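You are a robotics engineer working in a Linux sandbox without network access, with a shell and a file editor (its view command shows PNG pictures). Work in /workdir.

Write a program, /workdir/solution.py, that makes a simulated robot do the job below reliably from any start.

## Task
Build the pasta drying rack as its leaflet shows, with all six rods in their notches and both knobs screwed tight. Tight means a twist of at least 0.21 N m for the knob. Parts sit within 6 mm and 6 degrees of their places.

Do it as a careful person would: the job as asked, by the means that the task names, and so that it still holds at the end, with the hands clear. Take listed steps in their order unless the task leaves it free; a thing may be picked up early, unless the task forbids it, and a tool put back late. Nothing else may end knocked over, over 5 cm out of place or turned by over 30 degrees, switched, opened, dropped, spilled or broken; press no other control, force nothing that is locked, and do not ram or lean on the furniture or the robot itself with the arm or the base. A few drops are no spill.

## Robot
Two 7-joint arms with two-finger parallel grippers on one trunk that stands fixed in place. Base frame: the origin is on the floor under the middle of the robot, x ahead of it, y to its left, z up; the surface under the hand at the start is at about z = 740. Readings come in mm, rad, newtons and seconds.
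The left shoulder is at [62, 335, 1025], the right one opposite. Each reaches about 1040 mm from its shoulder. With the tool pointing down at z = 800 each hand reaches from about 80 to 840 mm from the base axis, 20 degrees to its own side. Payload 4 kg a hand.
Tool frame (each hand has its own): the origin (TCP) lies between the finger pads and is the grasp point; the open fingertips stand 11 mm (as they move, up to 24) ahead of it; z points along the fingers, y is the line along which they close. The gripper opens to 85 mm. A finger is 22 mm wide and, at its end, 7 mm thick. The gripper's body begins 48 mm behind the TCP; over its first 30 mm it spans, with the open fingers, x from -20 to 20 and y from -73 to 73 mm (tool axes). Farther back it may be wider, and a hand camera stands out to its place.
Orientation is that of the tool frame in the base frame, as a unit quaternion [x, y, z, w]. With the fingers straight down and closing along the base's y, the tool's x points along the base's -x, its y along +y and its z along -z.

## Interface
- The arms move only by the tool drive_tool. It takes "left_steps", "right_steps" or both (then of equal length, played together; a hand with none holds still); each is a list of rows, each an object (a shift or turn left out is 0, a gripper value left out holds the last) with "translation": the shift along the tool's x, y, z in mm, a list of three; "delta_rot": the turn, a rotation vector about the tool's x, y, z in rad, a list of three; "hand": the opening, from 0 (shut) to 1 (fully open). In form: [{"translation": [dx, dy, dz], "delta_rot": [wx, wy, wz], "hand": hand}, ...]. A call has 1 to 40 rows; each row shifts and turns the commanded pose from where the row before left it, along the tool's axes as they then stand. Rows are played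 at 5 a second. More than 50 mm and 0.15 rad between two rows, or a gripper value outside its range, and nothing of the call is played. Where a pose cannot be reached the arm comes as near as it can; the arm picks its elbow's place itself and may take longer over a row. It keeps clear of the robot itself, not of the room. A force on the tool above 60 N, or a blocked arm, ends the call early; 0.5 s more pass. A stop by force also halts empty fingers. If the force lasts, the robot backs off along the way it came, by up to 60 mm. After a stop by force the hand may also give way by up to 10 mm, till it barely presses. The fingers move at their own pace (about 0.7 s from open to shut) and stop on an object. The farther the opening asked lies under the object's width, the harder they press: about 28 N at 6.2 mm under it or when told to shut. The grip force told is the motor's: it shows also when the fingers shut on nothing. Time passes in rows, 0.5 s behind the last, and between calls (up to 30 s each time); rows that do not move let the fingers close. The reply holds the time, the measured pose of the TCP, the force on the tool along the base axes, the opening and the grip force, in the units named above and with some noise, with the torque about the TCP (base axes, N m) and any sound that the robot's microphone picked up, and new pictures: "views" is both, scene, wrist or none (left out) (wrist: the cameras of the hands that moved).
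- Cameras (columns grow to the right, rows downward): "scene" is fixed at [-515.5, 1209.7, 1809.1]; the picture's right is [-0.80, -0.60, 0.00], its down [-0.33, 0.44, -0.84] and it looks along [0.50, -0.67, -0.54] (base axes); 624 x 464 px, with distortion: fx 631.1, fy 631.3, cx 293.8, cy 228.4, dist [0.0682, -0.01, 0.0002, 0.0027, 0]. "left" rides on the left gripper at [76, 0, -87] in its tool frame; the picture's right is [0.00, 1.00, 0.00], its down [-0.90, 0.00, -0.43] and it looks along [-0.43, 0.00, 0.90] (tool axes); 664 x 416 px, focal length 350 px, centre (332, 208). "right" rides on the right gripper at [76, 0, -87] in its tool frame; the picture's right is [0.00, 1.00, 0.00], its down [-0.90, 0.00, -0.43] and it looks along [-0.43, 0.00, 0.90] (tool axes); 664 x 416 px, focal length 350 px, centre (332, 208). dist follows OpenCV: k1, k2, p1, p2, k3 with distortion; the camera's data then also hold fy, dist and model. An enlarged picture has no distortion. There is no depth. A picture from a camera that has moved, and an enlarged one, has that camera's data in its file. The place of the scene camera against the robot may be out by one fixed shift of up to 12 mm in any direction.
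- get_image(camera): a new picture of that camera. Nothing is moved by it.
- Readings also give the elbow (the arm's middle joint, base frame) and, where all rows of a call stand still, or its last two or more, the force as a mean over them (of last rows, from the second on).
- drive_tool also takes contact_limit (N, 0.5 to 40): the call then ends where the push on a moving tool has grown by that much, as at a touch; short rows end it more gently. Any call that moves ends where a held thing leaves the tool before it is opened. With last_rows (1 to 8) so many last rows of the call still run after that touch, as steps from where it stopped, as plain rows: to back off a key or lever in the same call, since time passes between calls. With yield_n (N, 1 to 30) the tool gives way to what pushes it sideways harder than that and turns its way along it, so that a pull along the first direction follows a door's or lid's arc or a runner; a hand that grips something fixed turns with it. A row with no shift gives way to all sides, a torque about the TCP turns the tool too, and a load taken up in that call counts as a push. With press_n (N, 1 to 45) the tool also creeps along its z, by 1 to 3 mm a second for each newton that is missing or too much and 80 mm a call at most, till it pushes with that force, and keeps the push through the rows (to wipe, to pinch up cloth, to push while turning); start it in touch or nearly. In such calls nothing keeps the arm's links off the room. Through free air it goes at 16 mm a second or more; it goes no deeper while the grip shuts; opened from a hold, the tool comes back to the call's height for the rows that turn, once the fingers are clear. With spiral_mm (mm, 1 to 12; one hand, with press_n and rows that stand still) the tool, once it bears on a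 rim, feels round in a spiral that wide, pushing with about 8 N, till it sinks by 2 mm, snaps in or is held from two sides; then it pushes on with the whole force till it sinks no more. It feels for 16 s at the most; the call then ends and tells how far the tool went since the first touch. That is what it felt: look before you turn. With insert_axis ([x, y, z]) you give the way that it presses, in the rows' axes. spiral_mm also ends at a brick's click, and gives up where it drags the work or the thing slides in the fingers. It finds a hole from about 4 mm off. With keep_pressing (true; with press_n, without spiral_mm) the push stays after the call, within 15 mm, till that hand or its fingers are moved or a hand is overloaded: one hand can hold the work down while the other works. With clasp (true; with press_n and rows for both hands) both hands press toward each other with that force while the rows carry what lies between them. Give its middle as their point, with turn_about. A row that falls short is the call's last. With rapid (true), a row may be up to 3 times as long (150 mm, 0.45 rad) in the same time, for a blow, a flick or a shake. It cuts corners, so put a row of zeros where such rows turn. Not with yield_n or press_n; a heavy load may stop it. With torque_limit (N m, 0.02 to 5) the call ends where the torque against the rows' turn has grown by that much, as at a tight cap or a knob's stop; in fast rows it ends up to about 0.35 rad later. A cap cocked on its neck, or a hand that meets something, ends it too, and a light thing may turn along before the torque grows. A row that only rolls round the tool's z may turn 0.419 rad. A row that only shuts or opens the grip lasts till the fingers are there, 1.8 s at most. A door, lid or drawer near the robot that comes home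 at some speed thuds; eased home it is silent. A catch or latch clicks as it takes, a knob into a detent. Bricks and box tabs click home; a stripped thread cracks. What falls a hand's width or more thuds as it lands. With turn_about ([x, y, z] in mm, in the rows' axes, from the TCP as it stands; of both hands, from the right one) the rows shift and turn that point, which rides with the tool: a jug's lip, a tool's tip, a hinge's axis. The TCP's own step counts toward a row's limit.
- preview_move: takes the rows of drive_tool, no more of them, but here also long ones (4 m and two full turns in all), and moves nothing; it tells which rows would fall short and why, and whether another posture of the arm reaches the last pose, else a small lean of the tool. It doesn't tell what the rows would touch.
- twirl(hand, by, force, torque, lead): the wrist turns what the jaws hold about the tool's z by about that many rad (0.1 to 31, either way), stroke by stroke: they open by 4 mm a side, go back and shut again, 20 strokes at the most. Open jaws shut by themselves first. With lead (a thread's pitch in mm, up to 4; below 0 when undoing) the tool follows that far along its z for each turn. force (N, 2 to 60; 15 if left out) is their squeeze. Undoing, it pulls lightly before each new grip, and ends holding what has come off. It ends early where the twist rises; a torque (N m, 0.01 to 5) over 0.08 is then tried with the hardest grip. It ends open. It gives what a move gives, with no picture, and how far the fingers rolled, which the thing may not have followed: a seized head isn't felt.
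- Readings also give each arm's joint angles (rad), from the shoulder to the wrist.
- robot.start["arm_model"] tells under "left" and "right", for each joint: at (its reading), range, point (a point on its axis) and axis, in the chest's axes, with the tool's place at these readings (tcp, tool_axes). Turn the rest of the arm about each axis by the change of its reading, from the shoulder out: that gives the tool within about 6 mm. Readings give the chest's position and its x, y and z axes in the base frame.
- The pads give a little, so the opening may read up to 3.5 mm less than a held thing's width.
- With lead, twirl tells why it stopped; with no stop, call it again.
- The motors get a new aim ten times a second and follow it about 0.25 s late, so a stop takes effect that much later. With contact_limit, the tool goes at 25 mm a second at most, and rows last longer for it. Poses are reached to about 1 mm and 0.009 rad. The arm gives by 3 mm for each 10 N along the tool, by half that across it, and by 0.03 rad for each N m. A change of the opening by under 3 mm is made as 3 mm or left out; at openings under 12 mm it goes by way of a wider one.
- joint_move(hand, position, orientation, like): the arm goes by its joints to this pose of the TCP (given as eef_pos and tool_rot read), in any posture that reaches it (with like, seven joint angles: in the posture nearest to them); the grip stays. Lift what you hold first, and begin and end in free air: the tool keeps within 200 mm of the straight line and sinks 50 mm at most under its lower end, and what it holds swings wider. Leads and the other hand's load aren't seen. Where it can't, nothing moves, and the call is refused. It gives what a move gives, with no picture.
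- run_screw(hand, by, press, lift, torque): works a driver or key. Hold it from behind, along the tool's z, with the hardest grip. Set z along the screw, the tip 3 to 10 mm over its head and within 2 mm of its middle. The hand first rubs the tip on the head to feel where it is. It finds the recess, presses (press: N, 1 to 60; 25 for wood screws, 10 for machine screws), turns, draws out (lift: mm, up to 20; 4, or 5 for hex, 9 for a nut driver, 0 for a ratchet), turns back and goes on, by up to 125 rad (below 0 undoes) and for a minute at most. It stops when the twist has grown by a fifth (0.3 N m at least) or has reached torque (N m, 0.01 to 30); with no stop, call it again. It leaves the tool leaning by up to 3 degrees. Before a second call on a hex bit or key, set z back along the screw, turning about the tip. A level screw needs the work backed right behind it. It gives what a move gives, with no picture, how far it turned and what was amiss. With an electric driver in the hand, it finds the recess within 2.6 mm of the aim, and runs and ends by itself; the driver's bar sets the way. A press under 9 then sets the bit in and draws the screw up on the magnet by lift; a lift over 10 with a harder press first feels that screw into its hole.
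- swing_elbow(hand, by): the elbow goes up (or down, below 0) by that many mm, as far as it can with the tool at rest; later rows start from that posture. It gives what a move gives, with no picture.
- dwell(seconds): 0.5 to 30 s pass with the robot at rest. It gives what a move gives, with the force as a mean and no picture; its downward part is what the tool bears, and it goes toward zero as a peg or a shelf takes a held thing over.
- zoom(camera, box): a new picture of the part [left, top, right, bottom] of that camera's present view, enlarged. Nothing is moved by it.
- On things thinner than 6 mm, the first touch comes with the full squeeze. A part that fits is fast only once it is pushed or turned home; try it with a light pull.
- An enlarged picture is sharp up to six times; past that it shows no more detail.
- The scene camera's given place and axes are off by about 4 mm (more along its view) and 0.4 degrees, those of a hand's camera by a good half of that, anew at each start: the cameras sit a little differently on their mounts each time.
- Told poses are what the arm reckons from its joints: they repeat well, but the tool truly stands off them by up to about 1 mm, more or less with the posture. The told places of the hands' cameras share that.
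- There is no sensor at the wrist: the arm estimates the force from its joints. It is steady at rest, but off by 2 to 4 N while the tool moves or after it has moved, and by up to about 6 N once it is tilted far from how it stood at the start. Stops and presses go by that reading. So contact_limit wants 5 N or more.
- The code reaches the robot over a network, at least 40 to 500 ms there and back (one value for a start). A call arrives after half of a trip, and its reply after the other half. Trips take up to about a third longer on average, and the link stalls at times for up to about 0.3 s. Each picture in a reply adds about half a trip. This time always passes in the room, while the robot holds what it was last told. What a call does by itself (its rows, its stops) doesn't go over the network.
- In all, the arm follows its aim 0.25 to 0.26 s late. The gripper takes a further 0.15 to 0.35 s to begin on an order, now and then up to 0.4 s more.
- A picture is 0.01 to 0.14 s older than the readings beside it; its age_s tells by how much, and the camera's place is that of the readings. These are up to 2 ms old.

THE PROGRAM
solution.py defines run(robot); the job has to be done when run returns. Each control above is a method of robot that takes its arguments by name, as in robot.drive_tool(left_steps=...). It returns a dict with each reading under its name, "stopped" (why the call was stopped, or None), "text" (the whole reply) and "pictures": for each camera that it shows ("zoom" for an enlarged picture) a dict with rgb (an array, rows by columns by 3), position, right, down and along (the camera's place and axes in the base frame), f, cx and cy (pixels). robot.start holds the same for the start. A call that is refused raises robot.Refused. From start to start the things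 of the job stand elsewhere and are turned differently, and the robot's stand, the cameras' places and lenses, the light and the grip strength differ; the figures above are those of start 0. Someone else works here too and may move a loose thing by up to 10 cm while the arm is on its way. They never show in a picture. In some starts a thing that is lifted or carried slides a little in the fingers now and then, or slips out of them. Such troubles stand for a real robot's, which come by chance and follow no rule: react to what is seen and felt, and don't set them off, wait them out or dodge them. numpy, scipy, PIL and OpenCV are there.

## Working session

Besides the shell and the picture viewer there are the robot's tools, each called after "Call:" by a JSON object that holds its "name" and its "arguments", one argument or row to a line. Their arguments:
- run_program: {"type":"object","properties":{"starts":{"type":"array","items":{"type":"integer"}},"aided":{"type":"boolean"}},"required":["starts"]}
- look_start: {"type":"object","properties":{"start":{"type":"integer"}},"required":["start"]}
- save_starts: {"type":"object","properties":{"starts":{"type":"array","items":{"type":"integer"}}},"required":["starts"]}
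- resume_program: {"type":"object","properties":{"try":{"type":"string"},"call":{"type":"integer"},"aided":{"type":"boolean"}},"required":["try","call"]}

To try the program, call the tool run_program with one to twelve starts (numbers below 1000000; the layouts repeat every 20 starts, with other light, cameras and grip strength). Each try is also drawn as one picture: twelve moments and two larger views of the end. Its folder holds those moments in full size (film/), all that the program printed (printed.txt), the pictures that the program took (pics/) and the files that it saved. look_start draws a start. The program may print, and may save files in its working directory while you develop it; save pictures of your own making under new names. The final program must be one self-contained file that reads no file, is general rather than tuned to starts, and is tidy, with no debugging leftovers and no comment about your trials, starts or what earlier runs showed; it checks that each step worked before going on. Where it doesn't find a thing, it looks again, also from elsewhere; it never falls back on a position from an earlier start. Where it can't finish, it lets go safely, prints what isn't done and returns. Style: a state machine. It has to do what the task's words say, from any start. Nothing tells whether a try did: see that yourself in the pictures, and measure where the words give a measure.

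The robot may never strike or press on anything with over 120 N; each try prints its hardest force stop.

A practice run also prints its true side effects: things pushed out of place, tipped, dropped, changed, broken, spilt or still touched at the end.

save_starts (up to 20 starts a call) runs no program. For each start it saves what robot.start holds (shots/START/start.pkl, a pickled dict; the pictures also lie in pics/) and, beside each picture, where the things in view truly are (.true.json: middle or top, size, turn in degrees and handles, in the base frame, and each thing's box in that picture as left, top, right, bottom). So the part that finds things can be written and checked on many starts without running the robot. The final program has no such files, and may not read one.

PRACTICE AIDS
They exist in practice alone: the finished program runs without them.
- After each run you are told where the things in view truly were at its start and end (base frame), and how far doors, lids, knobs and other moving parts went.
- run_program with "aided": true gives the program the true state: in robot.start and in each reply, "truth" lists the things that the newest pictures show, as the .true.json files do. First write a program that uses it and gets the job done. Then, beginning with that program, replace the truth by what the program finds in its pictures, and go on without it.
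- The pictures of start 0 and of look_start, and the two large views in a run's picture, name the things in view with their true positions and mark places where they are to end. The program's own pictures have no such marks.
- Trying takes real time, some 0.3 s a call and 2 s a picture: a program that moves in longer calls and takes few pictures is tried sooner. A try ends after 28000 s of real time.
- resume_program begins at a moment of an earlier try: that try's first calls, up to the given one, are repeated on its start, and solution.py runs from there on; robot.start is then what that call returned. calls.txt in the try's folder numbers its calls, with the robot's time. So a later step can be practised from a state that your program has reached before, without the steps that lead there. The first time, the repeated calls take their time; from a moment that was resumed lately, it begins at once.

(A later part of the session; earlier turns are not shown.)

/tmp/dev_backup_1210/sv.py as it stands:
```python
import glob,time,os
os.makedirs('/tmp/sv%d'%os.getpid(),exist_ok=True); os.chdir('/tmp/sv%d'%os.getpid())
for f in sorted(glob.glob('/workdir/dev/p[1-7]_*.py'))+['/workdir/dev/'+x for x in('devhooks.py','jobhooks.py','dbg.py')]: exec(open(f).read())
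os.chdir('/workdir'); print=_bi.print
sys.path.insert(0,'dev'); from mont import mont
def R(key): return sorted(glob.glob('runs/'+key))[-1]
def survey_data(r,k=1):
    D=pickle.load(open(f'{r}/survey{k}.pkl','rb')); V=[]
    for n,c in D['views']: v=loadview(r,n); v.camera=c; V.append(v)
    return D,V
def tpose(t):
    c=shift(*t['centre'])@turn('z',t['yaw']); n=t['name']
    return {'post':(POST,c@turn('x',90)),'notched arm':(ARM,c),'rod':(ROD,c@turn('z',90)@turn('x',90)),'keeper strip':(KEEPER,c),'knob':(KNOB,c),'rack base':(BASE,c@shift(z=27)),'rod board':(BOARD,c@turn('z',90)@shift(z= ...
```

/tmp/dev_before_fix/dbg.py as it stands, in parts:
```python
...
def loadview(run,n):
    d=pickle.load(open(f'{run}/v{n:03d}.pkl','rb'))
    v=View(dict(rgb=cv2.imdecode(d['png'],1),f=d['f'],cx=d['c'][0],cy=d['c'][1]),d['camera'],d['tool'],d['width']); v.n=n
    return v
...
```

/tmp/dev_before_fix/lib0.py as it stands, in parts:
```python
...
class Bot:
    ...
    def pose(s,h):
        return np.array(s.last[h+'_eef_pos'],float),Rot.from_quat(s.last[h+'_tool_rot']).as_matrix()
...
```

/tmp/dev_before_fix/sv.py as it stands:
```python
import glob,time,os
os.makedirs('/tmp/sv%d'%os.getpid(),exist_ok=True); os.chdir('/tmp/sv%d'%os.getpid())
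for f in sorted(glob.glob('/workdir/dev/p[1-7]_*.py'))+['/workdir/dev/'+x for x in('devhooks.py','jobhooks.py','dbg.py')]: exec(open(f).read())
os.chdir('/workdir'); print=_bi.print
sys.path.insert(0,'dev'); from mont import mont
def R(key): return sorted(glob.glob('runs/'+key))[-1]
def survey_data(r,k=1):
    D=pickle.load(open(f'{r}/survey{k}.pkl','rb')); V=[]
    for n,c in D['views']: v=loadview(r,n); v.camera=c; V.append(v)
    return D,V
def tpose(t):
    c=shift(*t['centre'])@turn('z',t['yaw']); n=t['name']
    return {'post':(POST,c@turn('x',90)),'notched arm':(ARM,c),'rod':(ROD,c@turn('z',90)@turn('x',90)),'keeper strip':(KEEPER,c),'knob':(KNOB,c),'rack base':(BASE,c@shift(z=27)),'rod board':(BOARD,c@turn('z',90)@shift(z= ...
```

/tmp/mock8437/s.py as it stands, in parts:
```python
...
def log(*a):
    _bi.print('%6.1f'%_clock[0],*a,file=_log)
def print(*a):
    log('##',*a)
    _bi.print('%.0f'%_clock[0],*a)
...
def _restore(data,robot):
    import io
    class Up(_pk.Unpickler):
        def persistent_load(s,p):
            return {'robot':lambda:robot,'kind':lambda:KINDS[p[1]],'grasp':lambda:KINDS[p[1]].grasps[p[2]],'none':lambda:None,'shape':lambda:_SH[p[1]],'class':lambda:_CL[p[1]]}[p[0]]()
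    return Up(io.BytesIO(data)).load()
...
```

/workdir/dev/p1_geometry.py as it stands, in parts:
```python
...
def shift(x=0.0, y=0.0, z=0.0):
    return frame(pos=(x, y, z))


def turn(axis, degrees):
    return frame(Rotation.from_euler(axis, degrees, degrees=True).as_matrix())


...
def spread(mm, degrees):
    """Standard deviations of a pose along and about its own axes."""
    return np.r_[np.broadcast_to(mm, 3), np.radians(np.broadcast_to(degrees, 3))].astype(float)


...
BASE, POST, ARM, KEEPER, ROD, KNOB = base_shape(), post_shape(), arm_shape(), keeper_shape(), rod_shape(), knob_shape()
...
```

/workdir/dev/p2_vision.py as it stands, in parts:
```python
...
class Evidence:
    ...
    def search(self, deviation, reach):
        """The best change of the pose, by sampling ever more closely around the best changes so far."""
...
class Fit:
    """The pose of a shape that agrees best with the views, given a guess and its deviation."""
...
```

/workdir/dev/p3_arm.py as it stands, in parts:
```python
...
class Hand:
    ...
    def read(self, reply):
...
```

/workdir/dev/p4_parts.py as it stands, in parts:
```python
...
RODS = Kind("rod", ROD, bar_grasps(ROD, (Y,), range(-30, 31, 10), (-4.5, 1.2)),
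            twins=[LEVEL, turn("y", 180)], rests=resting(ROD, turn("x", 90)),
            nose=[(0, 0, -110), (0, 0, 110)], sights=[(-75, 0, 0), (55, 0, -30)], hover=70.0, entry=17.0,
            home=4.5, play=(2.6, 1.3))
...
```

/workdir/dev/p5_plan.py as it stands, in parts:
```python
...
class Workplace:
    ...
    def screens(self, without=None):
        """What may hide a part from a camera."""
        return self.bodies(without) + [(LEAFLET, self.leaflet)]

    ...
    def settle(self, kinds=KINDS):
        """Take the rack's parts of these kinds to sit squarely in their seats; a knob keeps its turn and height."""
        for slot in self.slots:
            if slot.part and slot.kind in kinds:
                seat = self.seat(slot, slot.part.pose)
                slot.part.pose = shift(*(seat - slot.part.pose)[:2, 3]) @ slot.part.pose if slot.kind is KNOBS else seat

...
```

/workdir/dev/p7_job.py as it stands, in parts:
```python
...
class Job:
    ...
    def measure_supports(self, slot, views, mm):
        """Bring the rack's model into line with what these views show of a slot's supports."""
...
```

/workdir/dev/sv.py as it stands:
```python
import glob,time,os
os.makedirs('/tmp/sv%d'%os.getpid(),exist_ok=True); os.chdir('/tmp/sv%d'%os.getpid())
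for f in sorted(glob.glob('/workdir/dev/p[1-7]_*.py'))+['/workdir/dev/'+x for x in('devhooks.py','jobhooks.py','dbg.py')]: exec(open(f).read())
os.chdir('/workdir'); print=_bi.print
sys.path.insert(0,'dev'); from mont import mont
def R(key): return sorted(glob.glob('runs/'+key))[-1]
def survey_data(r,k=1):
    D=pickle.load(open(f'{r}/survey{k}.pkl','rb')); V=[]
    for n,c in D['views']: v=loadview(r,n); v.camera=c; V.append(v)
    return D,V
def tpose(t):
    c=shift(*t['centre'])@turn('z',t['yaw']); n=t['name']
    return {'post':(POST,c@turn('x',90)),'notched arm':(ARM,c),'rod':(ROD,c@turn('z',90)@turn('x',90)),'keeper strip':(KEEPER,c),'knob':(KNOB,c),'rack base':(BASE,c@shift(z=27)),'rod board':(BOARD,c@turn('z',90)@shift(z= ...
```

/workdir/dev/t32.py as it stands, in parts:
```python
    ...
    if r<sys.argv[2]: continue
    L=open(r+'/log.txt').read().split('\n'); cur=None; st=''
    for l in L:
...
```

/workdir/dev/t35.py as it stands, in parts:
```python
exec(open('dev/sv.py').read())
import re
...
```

```bash
cd /workdir; export OMP_NUM_THREADS=1; cat > dev/t28.py <<'EOF'
exec(open('dev/sv.py').read())
import re
VERBOSE[0]=False
for r in sorted(glob.glob('runs/02[013]_start*')):
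    S=sorted(glob.glob(r+'/s*_review.pkl'))
    if not S: continue
    L=open(r+'/log.txt').read(); i=L.index('STATE review'); m=re.search(r'best rod \[([\d, ]+)\]',L[i:])
    V=[loadview(r,int(n)) for n in m[1].split(',')]
    J=_restore(open(S[0],'rb').read(),None); W=J.place
    slots=[s for s in W.slots if s.kind is RODS]
    try: J.measure_supports(slots[0],V,3.0)
    except Lost as e: print(r,e); continue
    W.settle([RODS]); out=[]; out2=[]; out3=[]
    for s in slots:
        f=Fit(V,ROD,s.part.pose,spread((1,1,1.5),0.4),W.screens(s.part)); out.append('%.2f'%f.support)
        f=Fit(V,ROD,s.part.pose@shift(17),spread((1,1,1.5),0.4),W.screens(s.part)); out2.append('%.2f'%f.support)
        f=Fit(V,ROD,s.part.pose@shift(0,-6)@turn('x',3),spread((1,1,1.5),0.4),W.screens(s.part)); out3.append('%.2f'%f.support)
    print(r[5:],len(V),*out,' | between',*out2,' | riding',*out3,flush=True)
EOF
python3 dev/t28.py
```

```text
020_start48 3 0.82 0.80 0.77 0.82 0.76 0.83  | between 0.43 0.51 0.29 0.51 0.24 0.40  | riding 0.66 0.54 0.66 0.77 0.68 0.50
020_start51 3 0.72 0.69 0.74 0.68 0.77 0.73  | between 0.32 0.32 0.37 0.30 0.27 0.34  | riding 0.47 0.43 0.40 0.37 0.50 0.41
020_start52 3 0.66 0.77 0.80 0.76 0.78 0.81  | between 0.37 0.53 0.43 0.25 0.32 0.24  | riding 0.45 0.73 0.55 0.61 0.59 0.65
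020_start53 3 0.73 0.77 0.72 0.71 0.75 0.77  | between 0.27 0.51 0.26 0.31 0.51 0.44  | riding 0.51 0.54 0.52 0.68 0.55 0.73
020_start54 3 0.77 0.83 0.76 0.78 0.82 0.82  | between 0.32 0.36 0.46 0.39 0.35 0.40  | riding 0.49 0.56 0.45 0.47 0.47 0.47
020_start55 3 0.78 0.72 0.81 0.76 0.86 0.73  | between 0.33 0.33 0.42 0.37 0.47 0.33  | riding 0.57 0.65 0.48 0.46 0.46 0.53
021_start56 3 0.69 0.69 0.65 0.65 0.70 0.72  | between 0.23 0.43 0.28 0.29 0.26 0.45  | riding 0.58 0.60 0.62 0.50 0.69 0.54
021_start57 3 0.74 0.78 0.73 0.77 0.74 0.80  | between 0.32 0.28 0.30 0.40 0.36 0.54  | riding 0.55 0.72 0.71 0.73 0.51 0.61
021_start59 3 0.76 0.79 0.82 0.83 0.85 0.76  | between 0.42 0.40 0.42 0.35 0.48 0.24  | riding 0.49 0.47 0.51 0.52 0.52 0.53
021_start61 3 0.67 0.73 0.74 0.74 0.80 0.80  | between 0.35 0.60 0.40 0.48 0.27 0.54  | riding 0.62 0.63 0.62 0.69 0.63 0.58
021_start62 3 0.58 0.72 0.67 0.69 0.70 0.72  | between 0.21 0.47 0.29 0.43 0.22 0.50  | riding 0.50 0.61 0.56 0.48 0.60 0.54
021_start64 3 0.79 0.81 0.74 0.81 0.81 0.84  | between 0.31 0.39 0.35 0.38 0.25 0.33  | riding 0.48 0.49 0.49 0.78 0.57 0.41
021_start65 3 0.79 0.82 0.77 0.73 0.79 0.83  | between 0.39 0.37 0.39 0.30 0.30 0.30  | riding 0.52 0.78 0.50 0.48 0.48 0.45
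021_start67 3 0.80 0.73 0.74 0.80 0.71 0.78  | between 0.38 0.51 0.38 0.50 0.34 0.45  | riding 0.58 0.69 0.61 0.76 0.55 0.58
023_start69 3 0.68 0.61 0.65 0.65 0.63 0.69  | between 0.30 0.36 0.44 0.48 0.31 0.28  | riding 0.56 0.60 0.57 0.56 0.52 0.62
023_start70 3 0.52 0.63 0.62 0.54 0.67 0.59  | between 0.30 0.38 0.50 0.38 0.30 0.41  | riding 0.47 0.54 0.54 0.48 0.54 0.50
023_start71 3 0.78 0.77 0.75 0.74 0.83 0.78  | between 0.32 0.38 0.36 0.37 0.26 0.35  | riding 0.47 0.46 0.48 0.38 0.51 0.42
023_start72 2 0.81 0.82 0.88 0.81 0.83 0.77  | between 0.32 0.30 0.32 0.28 0.41 0.26  | riding 0.70 0.64 0.78 0.66 0.65 0.67
023_start73 2 0.80 0.70 0.75 0.65 0.74 0.65  | between 0.45 0.39 0.46 0.41 0.35 0.30  | riding 0.53 0.62 0.43 0.65 0.47 0.63
023_start74 3 0.73 0.74 0.73 0.72 0.73 0.75  | between 0.30 0.36 0.39 0.39 0.34 0.33  | riding 0.49 0.42 0.43 0.47 0.45 0.50
023_start75 3 0.80 0.77 0.76 0.77 0.83 0.80  | between 0.32 0.29 0.40 0.26 0.27 0.33  | riding 0.48 0.48 0.36 0.40 0.52 0.43
023_start77 3 0.61 0.67 0.71 0.68 0.74 0.68  | between 0.25 0.46 0.32 0.36 0.38 0.46  | riding 0.57 0.61 0.55 0.54 0.59 0.45
023_start78 3 0.65 0.64 0.67 0.77 0.63 0.78  | between 0.29 0.32 0.42 0.48 0.39 0.49  | riding 0.44 0.57 0.45 0.64 0.46 0.71
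023_start80 2 0.72 0.74 0.72 0.78 0.76 0.74  | between 0.30 0.52 0.45 0.41 0.48 0.27  | riding 0.56 0.61 0.57 0.58 0.69 0.67
023_start86 3 0.81 0.75 0.78 0.73 0.76 0.76  | between 0.36 0.29 0.37 0.39 0.37 0.28  | riding 0.49 0.47 0.47 0.73 0.50 0.48
```

```bash
cd /workdir; cat runs/02[13]_start*/log.txt | grep -a 'misfit check rod' | sed 's/.*rod \[\([^]]*\)\].*/\1/' | awk '{print $1, $2, sqrt($1*$1+($2*1.92)^2)}' | sort -k3 -n | awk '{a[NR]=$0} END{print NR; print a[int(NR*0.5)]; print a[int(NR*0.8)]; for(i=NR-22;i<=NR;i++) print a[i]}'; grep -a 'misfit check rod' runs/02[13]_start*/log.txt | awk '{gsub(/[\[\]]/," "); if ($6>3.5) print}' | cut -c1-170
```

```text
188
1. 0.6 1.52548
2.4 0.1 2.40767
2.1 1.3 3.2619
2.9 0.8 3.28166
2.8 0.9 3.29029
3.3 0. 3.3
3.3 0.3 3.34989
3.3 0.3 3.34989
2.1 1.4 3.41106
3.5 0.2 3.521
3.8 0.5 3.91939
3.9 0.4 3.9749
4. 0.3 4.04126
4. 0.3 4.04126
4. 0.5 4.11359
4.1 0.2 4.11794
4.2 0.1 4.20439
4.2 0.1 4.20439
4.4 0.1 4.40419
4.4 0.6 4.54831
4.6 0.1 4.60401
4.6 0.6 4.74206
4.8 0.2 4.81534
4.9 0.3 4.93374
5.2 1.1 5.61253
runs/021_start56/log.txt: 818.2 ## misfit check rod  3.8 0.5   415.7 110.9 953.8  ( 418.0, 112.0, 953.0 , -150.0, 11)
runs/021_start56/log.txt: 892.1 ## misfit check rod  2.  0.4   392.2 161.6 953.4  ( 392.0, 161.0, 953.0 , -150.0, 11)
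runs/021_start56/log.txt: 968.5 ## misfit check rod  2.1 0.7   437.6  84.8 952.5  ( 436.0, 84.0, 953.0 , 30.0, 11)
runs/021_start57/log.txt: 577.5 ## misfit check rod  0.7 0.3   439.3  34.3 953.8  ( 439.0, 35.0, 953.0 , -92.0, 11)
runs/021_start57/log.txt: 657.6 ## misfit check rod  0.7 0.1   384.3  36.9 954.7  ( 384.0, 36.0, 953.0 , -92.0, 11)
runs/021_start57/log.txt: 732.2 ## misfit check rod  0.5 0.2   472.6  32.9 954.4  ( 473.0, 34.0, 953.0 , -92.0, 11)
runs/021_start57/log.txt: 801.8 ## misfit check rod  0.3 0.3   349.3  37.8 954.1  ( 350.0, 39.0, 953.0 , -92.0, 11)
runs/021_start57/log.txt: 871.9 ## misfit check rod  0.7 0.3   506.6  31.7 954.4  ( 507.0, 33.0, 953.0 , -92.0, 11)
runs/021_start57/log.txt: 939.2 ## misfit check rod  3.  0.2   315.7  36.3 953.5  ( 316.0, 39.0, 953.0 , -92.0, 11)
runs/021_start59/log.txt: 539.2 ## misfit check rod  0.8 0.2   395.9 151.3 953.3  ( 395.0, 152.0, 953.0 , -5.0, 11)
runs/021_start59/log.txt: 609.0 ## misfit check rod  0.6 0.1   400.2 206.8 952.1  ( 400.0, 207.0, 953.0 , -5.0, 11)
runs/021_start59/log.txt: 676.2 ## misfit check rod  1.5 0.2   403.  240.8 951.4  ( 403.0, 241.0, 953.0 , -6.0, 11)
runs/021_start59/log.txt: 737.5 ## misfit check rod  3.3 0.3   394.6 117.  951.7  ( 391.0, 118.0, 953.0 , -6.0, 11)
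runs/021_start59/log.txt: 801.5 ## misfit check rod  4.2 0.1   410.2 274.7 950.2  ( 407.0, 275.0, 953.0 , -6.0, 11)
runs/021_start59/log.txt: 863.2 ## misfit check rod  1.8 0.1   390.1  83.7 953.2  ( 388.0, 84.0, 953.0 , -6.0, 11)
runs/021_start60/log.txt: 563.2 ## misfit check rod  1.2 0.2   396.7  63.7 953.3  ( 396.0, 64.0, 953.0 , -166.0, 11)
runs/021_start60/log.txt: 631.3 ## misfit check rod  0.2 0.2   410.4   9.8 953.8  ( 410.0, 10.0, 953.0 , -165.0, 11)
runs/021_start60/log.txt: 701.6 ## misfit check rod  3.  0.3   389.1  97.4 952.8  ( 388.0, 97.0, 953.0 , 14.0, 11)
runs/021_start61/log.txt: 507.6 ## misfit check rod  1.5 0.6   444.9 123.8 954.3  ( 445.0, 123.0, 953.0 , 92.0, 11)
runs/021_start61/log.txt: 574.1 ## misfit check rod  0.5 0.2   389.1 121.9 956.3  ( 389.0, 121.0, 953.0 , 93.0, 11)
runs/021_start61/log.txt: 642.9 ## misfit check rod  2.8 0.9   478.8 127.9 955.2  ( 479.0, 125.0, 953.0 , 92.0, 11)
runs/021_start61/log.txt: 721.6 ## misfit check rod  1.8 0.2   355.7 118.2 955.5  ( 355.0, 117.0, 953.0 , -88.0, 11)
runs/021_start61/log.txt: 794.6 ## misfit check rod  0.6 0.8   512.2 126.8 954.9  ( 513.0, 125.0, 953.0 , 92.0, 11)
runs/021_start61/log.txt: 860.7 ## misfit check rod  0.7 0.2   321.4 118.  955.6  ( 322.0, 119.0, 953.0 , -88.0, 11)
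runs/021_start62/log.txt: 555.3 ## misfit check rod  1.  0.9   423.  143.2 953.6  ( 423.0, 142.0, 953.0 , 75.0, 11)
runs/021_start62/log.txt: 638.9 ## misfit check rod  1.1 0.2   369.3 157.7 953.5  ( 369.0, 157.0, 953.0 , 75.0, 11)
runs/021_start62/log.txt: 714.1 ## misfit check rod  2.1 1.3   456.2 135.5 953.7  ( 456.0, 133.0, 953.0 , 75.0, 11)
runs/021_start62/log.txt: 786.8 ## misfit check rod  1.6 0.3   336.4 165.7 953.8  ( 336.0, 165.0, 953.0 , -105.0, 11)
runs/021_start62/log.txt: 854.6 ## misfit check rod  0.9 0.3   303.  174.5 954.   ( 303.0, 174.0, 953.0 , -105.0, 11)
runs/021_start62/log.txt: 929.3 ## misfit check rod  0.5 0.5   488.5 125.  954.7  ( 488.0, 124.0, 953.0 , 75.0, 11)
runs/021_start63/log.txt: 487.7 ## misfit check rod  0.6 0.3   464.5 144.3 954.9  ( 464.0, 146.0, 953.0 , -84.0, 11)
runs/021_start63/log.txt: 561.7 ## misfit check rod  1.1 0.2   408.6 138.8 955.3  ( 408.0, 138.0, 953.0 , 96.0, 11)
runs/021_start63/log.txt: 629.4 ## misfit check rod  1.4 0.9   497.5 148.9 953.3  ( 498.0, 148.0, 953.0 , 96.0, 11)
runs/021_start63/log.txt:1066.2 ## misfit check rod  5.2 1.1   374.7 139.2 959.4  ( 376.0, 139.0, 961.0 , -84.0, 14)
runs/021_start64/log.txt: 605.9 ## misfit check rod  2.3 0.3   376.  106.  953.6  ( 378.0, 106.0, 953.0 , -17.0, 11)
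runs/021_start64/log.txt: 686.9 ## misfit check rod  0.4 0.3   393.1 158.7 952.3  ( 394.0, 159.0, 953.0 , -16.0, 11)
runs/021_start64/log.txt: 759.9 ## misfit check rod  1.1 0.1   368.5  72.9 952.5  ( 369.0, 73.0, 953.0 , -17.0, 11)
runs/021_start64/log.txt: 832.0 ## misfit check rod  0.6 0.5   402.3 191.7 951.5  ( 403.0, 192.0, 953.0 , -17.0, 11)
runs/021_start64/log.txt: 898.7 ## misfit check rod  1.  0.2   358.1  40.1 952.9  ( 359.0, 41.0, 953.0 , -17.0, 11)
runs/021_start64/log.txt: 974.2 ## misfit check rod  0.8 0.4   412.3 224.5 951.8  ( 413.0, 225.0, 953.0 , -16.0, 12)
runs/021_start65/log.txt: 557.1 ## misfit check rod  0.8 0.4   452.7  98.7 953.2  ( 453.0, 99.0, 953.0 , 17.0, 11)
runs/021_start65/log.txt: 625.5 ## misfit check rod  4.6 0.6   432.6 151.2 952.8  ( 437.0, 152.0, 953.0 , -163.0, 11)
runs/021_start65/log.txt: 726.7 ## misfit check rod  2.  0.5   428.3 184.7 953.   ( 428.0, 185.0, 953.0 , -163.0, 11)
runs/021_start65/log.txt: 797.7 ## misfit check rod  1.2 0.2   464.7  66.6 952.6  ( 463.0, 66.0, 953.0 , -163.0, 11)
runs/021_start65/log.txt: 867.5 ## misfit check rod  1.3 0.3   416.2 216.5 952.5  ( 416.0, 217.0, 953.0 , 17.0, 11)
runs/021_start65/log.txt: 927.9 ## misfit check rod  4.9 0.3   468.5  32.3 952.9  ( 473.0, 34.0, 953.0 , -163.0, 11)
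runs/021_start67/log.txt: 590.9 ## misfit check rod  2.1 0.8   459.4 128.3 953.3  ( 459.0, 127.0, 953.0 , 86.0, 11)
runs/021_start67/log.txt: 676.1 ## misfit check rod  0.3 0.5   404.2 132.6 955.1  ( 404.0, 131.0, 953.0 , 85.0, 11)
runs/021_start67/log.txt: 750.3 ## misfit check rod  0.8 0.2   493.5 124.5 954.1  ( 493.0, 125.0, 953.0 , -94.0, 11)
runs/021_start67/log.txt: 823.2 ## misfit check rod  2.1 1.4   370.3 135.5 953.3  ( 370.0, 134.0, 953.0 , 85.0, 11)
runs/021_start67/log.txt: 896.3 ## misfit check rod  0.5 0.2   527.2 122.8 954.8  ( 527.0, 123.0, 953.0 , -94.0, 11)
runs/021_start67/log.txt: 985.6 ## misfit check rod  0.4 0.6   336.1 136.4 953.7  ( 336.0, 136.0, 953.0 , 86.0, 11)
runs/023_start69/log.txt: 755.3 ## misfit check rod  0.9 0.2   405.7  53.9 952.8  ( 405.0, 54.0, 953.0 , 14.0, 11)
runs/023_start69/log.txt: 755.3 ## misfit check rod  3.3 0.    408.7  55.5 952.5  ( 405.0, 54.0, 953.0 , 14.0, 11)
runs/023_start69/log.txt: 847.4 ## misfit check rod  0.9 0.1   393.2 109.2 952.9  ( 393.0, 109.0, 953.0 , -166.0, 11)
runs/023_start69/log.txt: 847.4 ## misfit check rod  1.6 0.2   394.6 109.3 952.5  ( 393.0, 109.0, 953.0 , -166.0, 11)
runs/023_start69/log.txt: 929.8 ## misfit check rod  1.4 0.1   414.3  22.2 951.9  ( 414.0, 22.0, 953.0 , 14.0, 11)
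runs/023_start69/log.txt: 929.8 ## misfit check rod  2.9 0.8   416.7  22.6 952.5  ( 414.0, 22.0, 953.0 , 14.0, 11)
runs/023_start70/log.txt: 709.4 ## misfit check rod  0.7 0.2   465.1 164.5 952.   ( 464.0, 164.0, 953.0 , 87.0, 11)
runs/023_start70/log.txt: 709.4 ## misfit check rod  1.2 0.3   464.9 163.9 951.7  ( 464.0, 164.0, 953.0 , 87.0, 11)
runs/023_start70/log.txt: 775.9 ## misfit check rod  1.  0.4   408.7 167.5 952.2  ( 409.0, 169.0, 953.0 , -92.0, 11)
runs/023_start70/log.txt: 775.9 ## misfit check rod  0.6 0.2   408.6 167.9 952.5  ( 409.0, 169.0, 953.0 , -92.0, 11)
runs/023_start70/log.txt: 847.8 ## misfit check rod  1.7 0.4   499.5 163.2 950.8  ( 498.0, 163.0, 953.0 , 88.0, 11)
runs/023_start70/log.txt: 847.8 ## misfit check rod  1.  0.6   498.7 163.2 951.3  ( 498.0, 163.0, 953.0 , 88.0, 11)
runs/023_start70/log.txt: 919.0 ## misfit check rod  1.8 0.1   375.3 169.  951.2  ( 375.0, 169.0, 953.0 , 87.0, 11)
runs/023_start70/log.txt: 919.0 ## misfit check rod  0.8 0.9   375.6 169.2 952.2  ( 375.0, 169.0, 953.0 , 87.0, 11)
runs/023_start70/log.txt: 997.2 ## misfit check rod  1.9 0.3   532.6 162.3 950.5  ( 532.0, 162.0, 953.0 , 87.0, 11)
runs/023_start70/log.txt: 997.2 ## misfit check rod  1.3 0.2   532.7 161.6 951.8  ( 532.0, 162.0, 953.0 , 87.0, 11)
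runs/023_start71/log.txt: 495.6 ## misfit check rod  1.2 0.2   386.2 170.8 954.   ( 387.0, 172.0, 953.0 , -13.0, 11)
runs/023_start71/log.txt: 495.6 ## misfit check rod  2.7 0.3   388.  171.2 954.3  ( 387.0, 172.0, 953.0 , -13.0, 11)
runs/023_start71/log.txt: 549.7 ## misfit check rod  0.6 0.1   398.5 226.2 953.1  ( 399.0, 227.0, 953.0 , -13.0, 11)
runs/023_start71/log.txt: 549.7 ## misfit check rod  0.8 0.2   398.3 226.3 953.3  ( 399.0, 227.0, 953.0 , -13.0, 11)
runs/023_start71/log.txt: 614.8 ## misfit check rod  2.  0.3   378.4 137.8 951.3  ( 378.0, 139.0, 953.0 , -12.0, 11)
runs/023_start71/log.txt: 614.8 ## misfit check rod  0.5 0.4   378.7 138.5 952.1  ( 378.0, 139.0, 953.0 , -12.0, 11)
runs/023_start71/log.txt: 673.5 ## misfit check rod  1.1 0.2   405.4 258.6 952.6  ( 406.0, 259.0, 953.0 , -13.0, 11)
runs/023_start71/log.txt: 673.5 ## misfit check rod  0.4 0.2   405.4 258.6 953.2  ( 406.0, 259.0, 953.0 , -13.0, 11)
runs/023_start71/log.txt: 729.8 ## misfit check rod  2.3 0.6   369.6 104.9 951.1  ( 370.0, 106.0, 953.0 , -12.0, 11)
runs/023_start71/log.txt: 729.8 ## misfit check rod  1.3 0.3   369.7 105.4 954.2  ( 370.0, 106.0, 953.0 , -12.0, 11)
runs/023_start71/log.txt: 787.1 ## misfit check rod  1.9 0.1   413.2 293.1 951.5  ( 413.0, 293.0, 953.0 , -13.0, 11)
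runs/023_start71/log.txt: 787.1 ## misfit check rod  1.6 0.3   412.5 292.1 954.4  ( 413.0, 293.0, 953.0 , -13.0, 11)
runs/023_start72/log.txt: 743.0 ## misfit check rod  0.9 0.1   441.2  84.7 953.8  ( 441.0, 84.0, 953.0 , 83.0, 11)
runs/023_start72/log.txt: 743.0 ## misfit check rod  1.1 0.3   440.9  84.3 953.4  ( 441.0, 84.0, 953.0 , 83.0, 11)
runs/023_start72/log.txt: 827.6 ## misfit check rod  1.3 0.4   384.9  90.8 953.5  ( 385.0, 90.0, 953.0 , 84.0, 11)
runs/023_start72/log.txt: 827.6 ## misfit check rod  1.9 0.5   385.3  92.3 955.3  ( 385.0, 90.0, 953.0 , 84.0, 11)
runs/023_start72/log.txt: 904.6 ## misfit check rod  1.6 0.2   474.6  79.  952.8  ( 475.0, 80.0, 953.0 , -97.0, 11)
runs/023_start72/log.txt: 904.6 ## misfit check rod  0.7 0.3   474.7  79.5 954.2  ( 475.0, 80.0, 953.0 , -97.0, 11)
runs/023_start72/log.txt: 977.1 ## misfit check rod  1.7 0.2   351.7  94.7 952.8  ( 351.0, 94.0, 953.0 , -96.0, 11)
runs/023_start72/log.txt: 977.1 ## misfit check rod  0.6 0.2   351.7  95.  954.8  ( 351.0, 94.0, 953.0 , -96.0, 11)
runs/023_start73/log.txt: 760.3 ## misfit check rod  1.7 0.1   430.6  76.2 953.5  ( 431.0, 77.0, 953.0 , 70.0, 11)
runs/023_start73/log.txt: 760.3 ## misfit check rod  2.6 0.    430.3  77.4 953.3  ( 431.0, 77.0, 953.0 , 70.0, 11)
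runs/023_start73/log.txt: 829.9 ## misfit check rod  1.  0.1   377.7  96.4 955.4  ( 378.0, 95.0, 953.0 , 70.0, 11)
runs/023_start73/log.txt: 829.9 ## misfit check rod  0.8 0.1   377.9  95.5 955.1  ( 378.0, 95.0, 953.0 , 70.0, 11)
runs/023_start73/log.txt: 894.4 ## misfit check rod  1.1 0.3   463.   63.3 953.7  ( 462.0, 64.0, 953.0 , 70.0, 11)
runs/023_start73/log.txt: 894.4 ## misfit check rod  3.3 0.3   462.7  67.  952.6  ( 462.0, 64.0, 953.0 , 70.0, 11)
runs/023_start73/log.txt: 957.5 ## misfit check rod  0.6 0.3   345.9 106.8 953.8  ( 346.0, 106.0, 953.0 , 70.0, 11)
runs/023_start73/log.txt: 957.5 ## misfit check rod  0.9 0.2   346.1 106.2 954.3  ( 346.0, 106.0, 953.0 , 70.0, 11)
runs/023_start74/log.txt: 569.8 ## misfit check rod  0.8 0.1   380.   71.4 952.4  ( 381.0, 72.0, 953.0 , -177.0, 11)
runs/023_start74/log.txt: 569.8 ## misfit check rod  4.2 0.1   376.1  71.7 954.1  ( 381.0, 72.0, 953.0 , -177.0, 11)
runs/023_start74/log.txt: 642.6 ## misfit check rod  1.  0.2   378.9 128.8 954.1  ( 379.0, 128.0, 953.0 , 3.0, 11)
runs/023_start74/log.txt: 642.6 ## misfit check rod  2.8 0.6   380.5 128.6 953.4  ( 379.0, 128.0, 953.0 , 3.0, 11)
runs/023_start74/log.txt: 707.4 ## misfit check rod  1.6 0.1   381.1  36.9 951.9  ( 381.0, 37.0, 953.0 , -177.0, 11)
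runs/023_start74/log.txt: 707.4 ## misfit check rod  3.9 0.4   378.2  37.1 952.2  ( 381.0, 37.0, 953.0 , -177.0, 11)
runs/023_start74/log.txt: 772.5 ## misfit check rod  1.1 0.3   377.1 162.3 952.8  ( 376.0, 161.0, 953.0 , 3.0, 11)
runs/023_start74/log.txt: 772.5 ## misfit check rod  1.9 1.1   376.9 162.  951.6  ( 376.0, 161.0, 953.0 , 3.0, 11)
runs/023_start74/log.txt: 831.5 ## misfit check rod  1.4 0.2   383.3   3.1 951.8  ( 383.0, 4.0, 953.0 , -177.0, 11)
runs/023_start74/log.txt: 831.5 ## misfit check rod  4.1 0.2   379.5   3.1 952.8  ( 383.0, 4.0, 953.0 , -177.0, 11)
runs/023_start74/log.txt: 913.0 ## misfit check rod  2.2 0.4   375.2 195.9 951.4  ( 375.0, 195.0, 953.0 , -178.0, 11)
runs/023_start74/log.txt: 913.0 ## misfit check rod  3.  0.1   377.6 195.8 951.9  ( 375.0, 195.0, 953.0 , -178.0, 11)
runs/023_start75/log.txt: 588.3 ## misfit check rod  1.4 0.2   386.2 144.1 952.1  ( 387.0, 144.0, 953.0 , 163.0, 11)
runs/023_start75/log.txt: 588.3 ## misfit check rod  1.2 0.3   387.5 143.9 954.   ( 387.0, 144.0, 953.0 , 163.0, 11)
runs/023_start75/log.txt: 660.8 ## misfit check rod  0.9 0.1   402.6 197.4 953.   ( 403.0, 197.0, 953.0 , -17.0, 11)
runs/023_start75/log.txt: 660.8 ## misfit check rod  1.3 0.2   402.7 196.9 952.8  ( 403.0, 197.0, 953.0 , -17.0, 11)
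runs/023_start75/log.txt: 726.6 ## misfit check rod  1.8 0.2   376.8 111.1 951.9  ( 377.0, 111.0, 953.0 , -17.0, 14)
runs/023_start75/log.txt: 726.6 ## misfit check rod  1.9 0.3   378.6 110.9 952.2  ( 377.0, 111.0, 953.0 , -17.0, 14)
runs/023_start75/log.txt: 798.7 ## misfit check rod  1.1 0.3   412.7 230.7 952.6  ( 412.0, 230.0, 953.0 , -16.0, 11)
runs/023_start75/log.txt: 798.7 ## misfit check rod  1.8 0.9   413.9 229.8 952.1  ( 412.0, 230.0, 953.0 , -16.0, 11)
runs/023_start75/log.txt: 860.2 ## misfit check rod  1.6 0.1   367.   78.7 951.5  ( 367.0, 79.0, 953.0 , -17.0, 11)
runs/023_start75/log.txt: 860.2 ## misfit check rod  1.7 0.4   368.5  78.5 952.7  ( 367.0, 79.0, 953.0 , -17.0, 11)
runs/023_start75/log.txt: 924.8 ## misfit check rod  2.3 0.1   422.2 262.2 951.2  ( 422.0, 262.0, 953.0 , -17.0, 11)
runs/023_start75/log.txt: 924.8 ## misfit check rod  0.8 0.    422.3 262.1 952.9  ( 422.0, 262.0, 953.0 , -17.0, 11)
runs/023_start77/log.txt: 511.4 ## misfit check rod  0.8 0.4   438.3  33.  954.9  ( 439.0, 35.0, 953.0 , 88.0, 11)
runs/023_start77/log.txt: 511.4 ## misfit check rod  0.3 0.2   438.   33.1 955.   ( 439.0, 35.0, 953.0 , 88.0, 11)
runs/023_start77/log.txt: 586.5 ## misfit check rod  0.9 0.1   383.7  37.4 954.6  ( 384.0, 36.0, 953.0 , 88.0, 11)
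runs/023_start77/log.txt: 586.5 ## misfit check rod  0.3 0.1   383.8  38.1 954.9  ( 384.0, 36.0, 953.0 , 88.0, 11)
runs/023_start77/log.txt: 656.2 ## misfit check rod  1.8 0.2   474.1  34.1 952.6  ( 473.0, 33.0, 953.0 , 88.0, 11)
runs/023_start77/log.txt: 656.2 ## misfit check rod  2.1 0.4   473.4  34.5 952.2  ( 473.0, 33.0, 953.0 , 88.0, 11)
runs/023_start77/log.txt: 716.8 ## misfit check rod  1.1 0.1   349.5  38.4 953.8  ( 350.0, 39.0, 953.0 , -92.0, 11)
runs/023_start77/log.txt: 716.8 ## misfit check rod  1.  0.7   349.9  38.1 953.6  ( 350.0, 39.0, 953.0 , -92.0, 11)
runs/023_start77/log.txt: 777.0 ## misfit check rod  2.  0.4   507.4  32.8 952.1  ( 507.0, 31.0, 953.0 , 88.0, 11)
runs/023_start77/log.txt: 777.0 ## misfit check rod  3.5 0.2   507.2  36.5 953.4  ( 507.0, 31.0, 953.0 , 88.0, 11)
runs/023_start77/log.txt: 836.8 ## misfit check rod  2.3 0.4   315.2  40.5 952.6  ( 315.0, 41.0, 953.0 , -92.0, 11)
runs/023_start77/log.txt: 836.8 ## misfit check rod  0.4 0.4   315.7  40.2 954.7  ( 315.0, 41.0, 953.0 , -92.0, 11)
runs/023_start78/log.txt: 518.8 ## misfit check rod  0.6 0.2   477.8 193.8 952.   ( 477.0, 193.0, 953.0 , 1.0, 11)
runs/023_start78/log.txt: 518.8 ## misfit check rod  1.8 0.3   479.6 193.4 952.7  ( 477.0, 193.0, 953.0 , 1.0, 11)
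runs/023_start78/log.txt: 571.2 ## misfit check rod  0.8 0.1   479.5 137.1 952.2  ( 478.0, 137.0, 953.0 , 1.0, 11)
runs/023_start78/log.txt: 571.2 ## misfit check rod  0.7 0.2   479.2 137.3 952.3  ( 478.0, 137.0, 953.0 , 1.0, 11)
runs/023_start78/log.txt: 645.1 ## misfit check rod  2.4 0.1   478.4 101.9 951.5  ( 478.0, 103.0, 953.0 , 1.0, 11)
runs/023_start78/log.txt: 645.1 ## misfit check rod  2.6 0.5   480.6 102.6 952.9  ( 478.0, 103.0, 953.0 , 1.0, 11)
runs/023_start78/log.txt: 719.0 ## misfit check rod  1.2 0.1   477.4 228.1 951.   ( 477.0, 227.0, 953.0 , -179.0, 11)
runs/023_start78/log.txt: 719.0 ## misfit check rod  1.2 0.3   478.  227.7 951.8  ( 477.0, 227.0, 953.0 , -179.0, 11)
runs/023_start78/log.txt: 791.0 ## misfit check rod  1.  0.3   478.1  69.1 951.9  ( 478.0, 69.0, 953.0 , -179.0, 11)
runs/023_start78/log.txt: 791.0 ## misfit check rod  0.4 0.1   477.9  68.8 953.8  ( 478.0, 69.0, 953.0 , -179.0, 11)
runs/023_start78/log.txt: 860.3 ## misfit check rod  2.1 0.3   478.4 261.3 951.4  ( 477.0, 260.0, 953.0 , 1.0, 11)
runs/023_start78/log.txt: 860.3 ## misfit check rod  1.7 0.7   478.6 261.5 952.3  ( 477.0, 260.0, 953.0 , 1.0, 11)
runs/023_start80/log.txt: 699.1 ## misfit check rod  0.6 0.1   406.    6.7 952.8  ( 406.0, 7.0, 953.0 , -165.0, 11)
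runs/023_start80/log.txt: 699.1 ## misfit check rod  4.  0.5   401.8   5.8 953.2  ( 406.0, 7.0, 953.0 , -165.0, 11)
runs/023_start80/log.txt: 779.1 ## misfit check rod  0.8 0.3   392.7  59.8 953.4  ( 392.0, 61.0, 953.0 , -166.0, 11)
runs/023_start80/log.txt: 779.1 ## misfit check rod  2.8 0.6   394.9  60.  953.6  ( 392.0, 61.0, 953.0 , -166.0, 11)
runs/023_start80/log.txt: 852.3 ## misfit check rod  1.3 0.1   414.2 -26.  952.   ( 414.0, -26.0, 953.0 , -165.0, 11)
runs/023_start80/log.txt: 852.3 ## misfit check rod  4.6 0.1   409.9 -26.6 953.2  ( 414.0, -26.0, 953.0 , -165.0, 11)
runs/023_start80/log.txt: 937.2 ## misfit check rod  1.2 0.1   383.3  93.6 952.1  ( 383.0, 93.0, 953.0 , -165.0, 11)
runs/023_start80/log.txt: 937.2 ## misfit check rod  4.8 0.2   379.3  92.2 952.7  ( 383.0, 93.0, 953.0 , -165.0, 11)
runs/023_start86/log.txt: 513.0 ## misfit check rod  0.7 0.5   470.9 138.3 954.1  ( 471.0, 139.0, 953.0 , -150.0, 11)
runs/023_start86/log.txt: 513.0 ## misfit check rod  4.  0.3   467.6 137.3 953.6  ( 471.0, 139.0, 953.0 , -150.0, 11)
runs/023_start86/log.txt: 599.6 ## misfit check rod  1.  0.1   443.8 187.4 953.5  ( 444.0, 188.0, 953.0 , 30.0, 11)
runs/023_start86/log.txt: 599.6 ## misfit check rod  4.4 0.1   440.1 185.4 953.7  ( 444.0, 188.0, 953.0 , 30.0, 11)
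runs/023_start86/log.txt: 679.6 ## misfit check rod  1.  0.1   487.3 109.4 953.7  ( 487.0, 110.0, 953.0 , 30.0, 11)
runs/023_start86/log.txt: 679.6 ## misfit check rod  4.  0.3   483.9 108.1 954.3  ( 487.0, 110.0, 953.0 , 30.0, 11)
runs/023_start86/log.txt: 743.0 ## misfit check rod  1.3 0.3   426.3 217.5 953.1  ( 426.0, 217.0, 953.0 , 29.0, 11)
runs/023_start86/log.txt: 743.0 ## misfit check rod  2.  0.2   427.8 218.5 953.4  ( 426.0, 217.0, 953.0 , 29.0, 11)
runs/023_start86/log.txt: 800.8 ## misfit check rod  1.7 0.2   504.5  79.8 952.3  ( 505.0, 80.0, 953.0 , -151.0, 11)
runs/023_start86/log.txt: 800.8 ## misfit check rod  4.4 0.6   501.   78.5 954.5  ( 505.0, 80.0, 953.0 , -151.0, 11)
runs/023_start86/log.txt: 866.2 ## misfit check rod  1.6 0.1   409.7 246.8 952.5  ( 409.0, 246.0, 953.0 , 30.0, 11)
runs/023_start86/log.txt: 866.2 ## misfit check rod  0.9 0.7   409.3 246.5 954.9  ( 409.0, 246.0, 953.0 , 30.0, 11)
```

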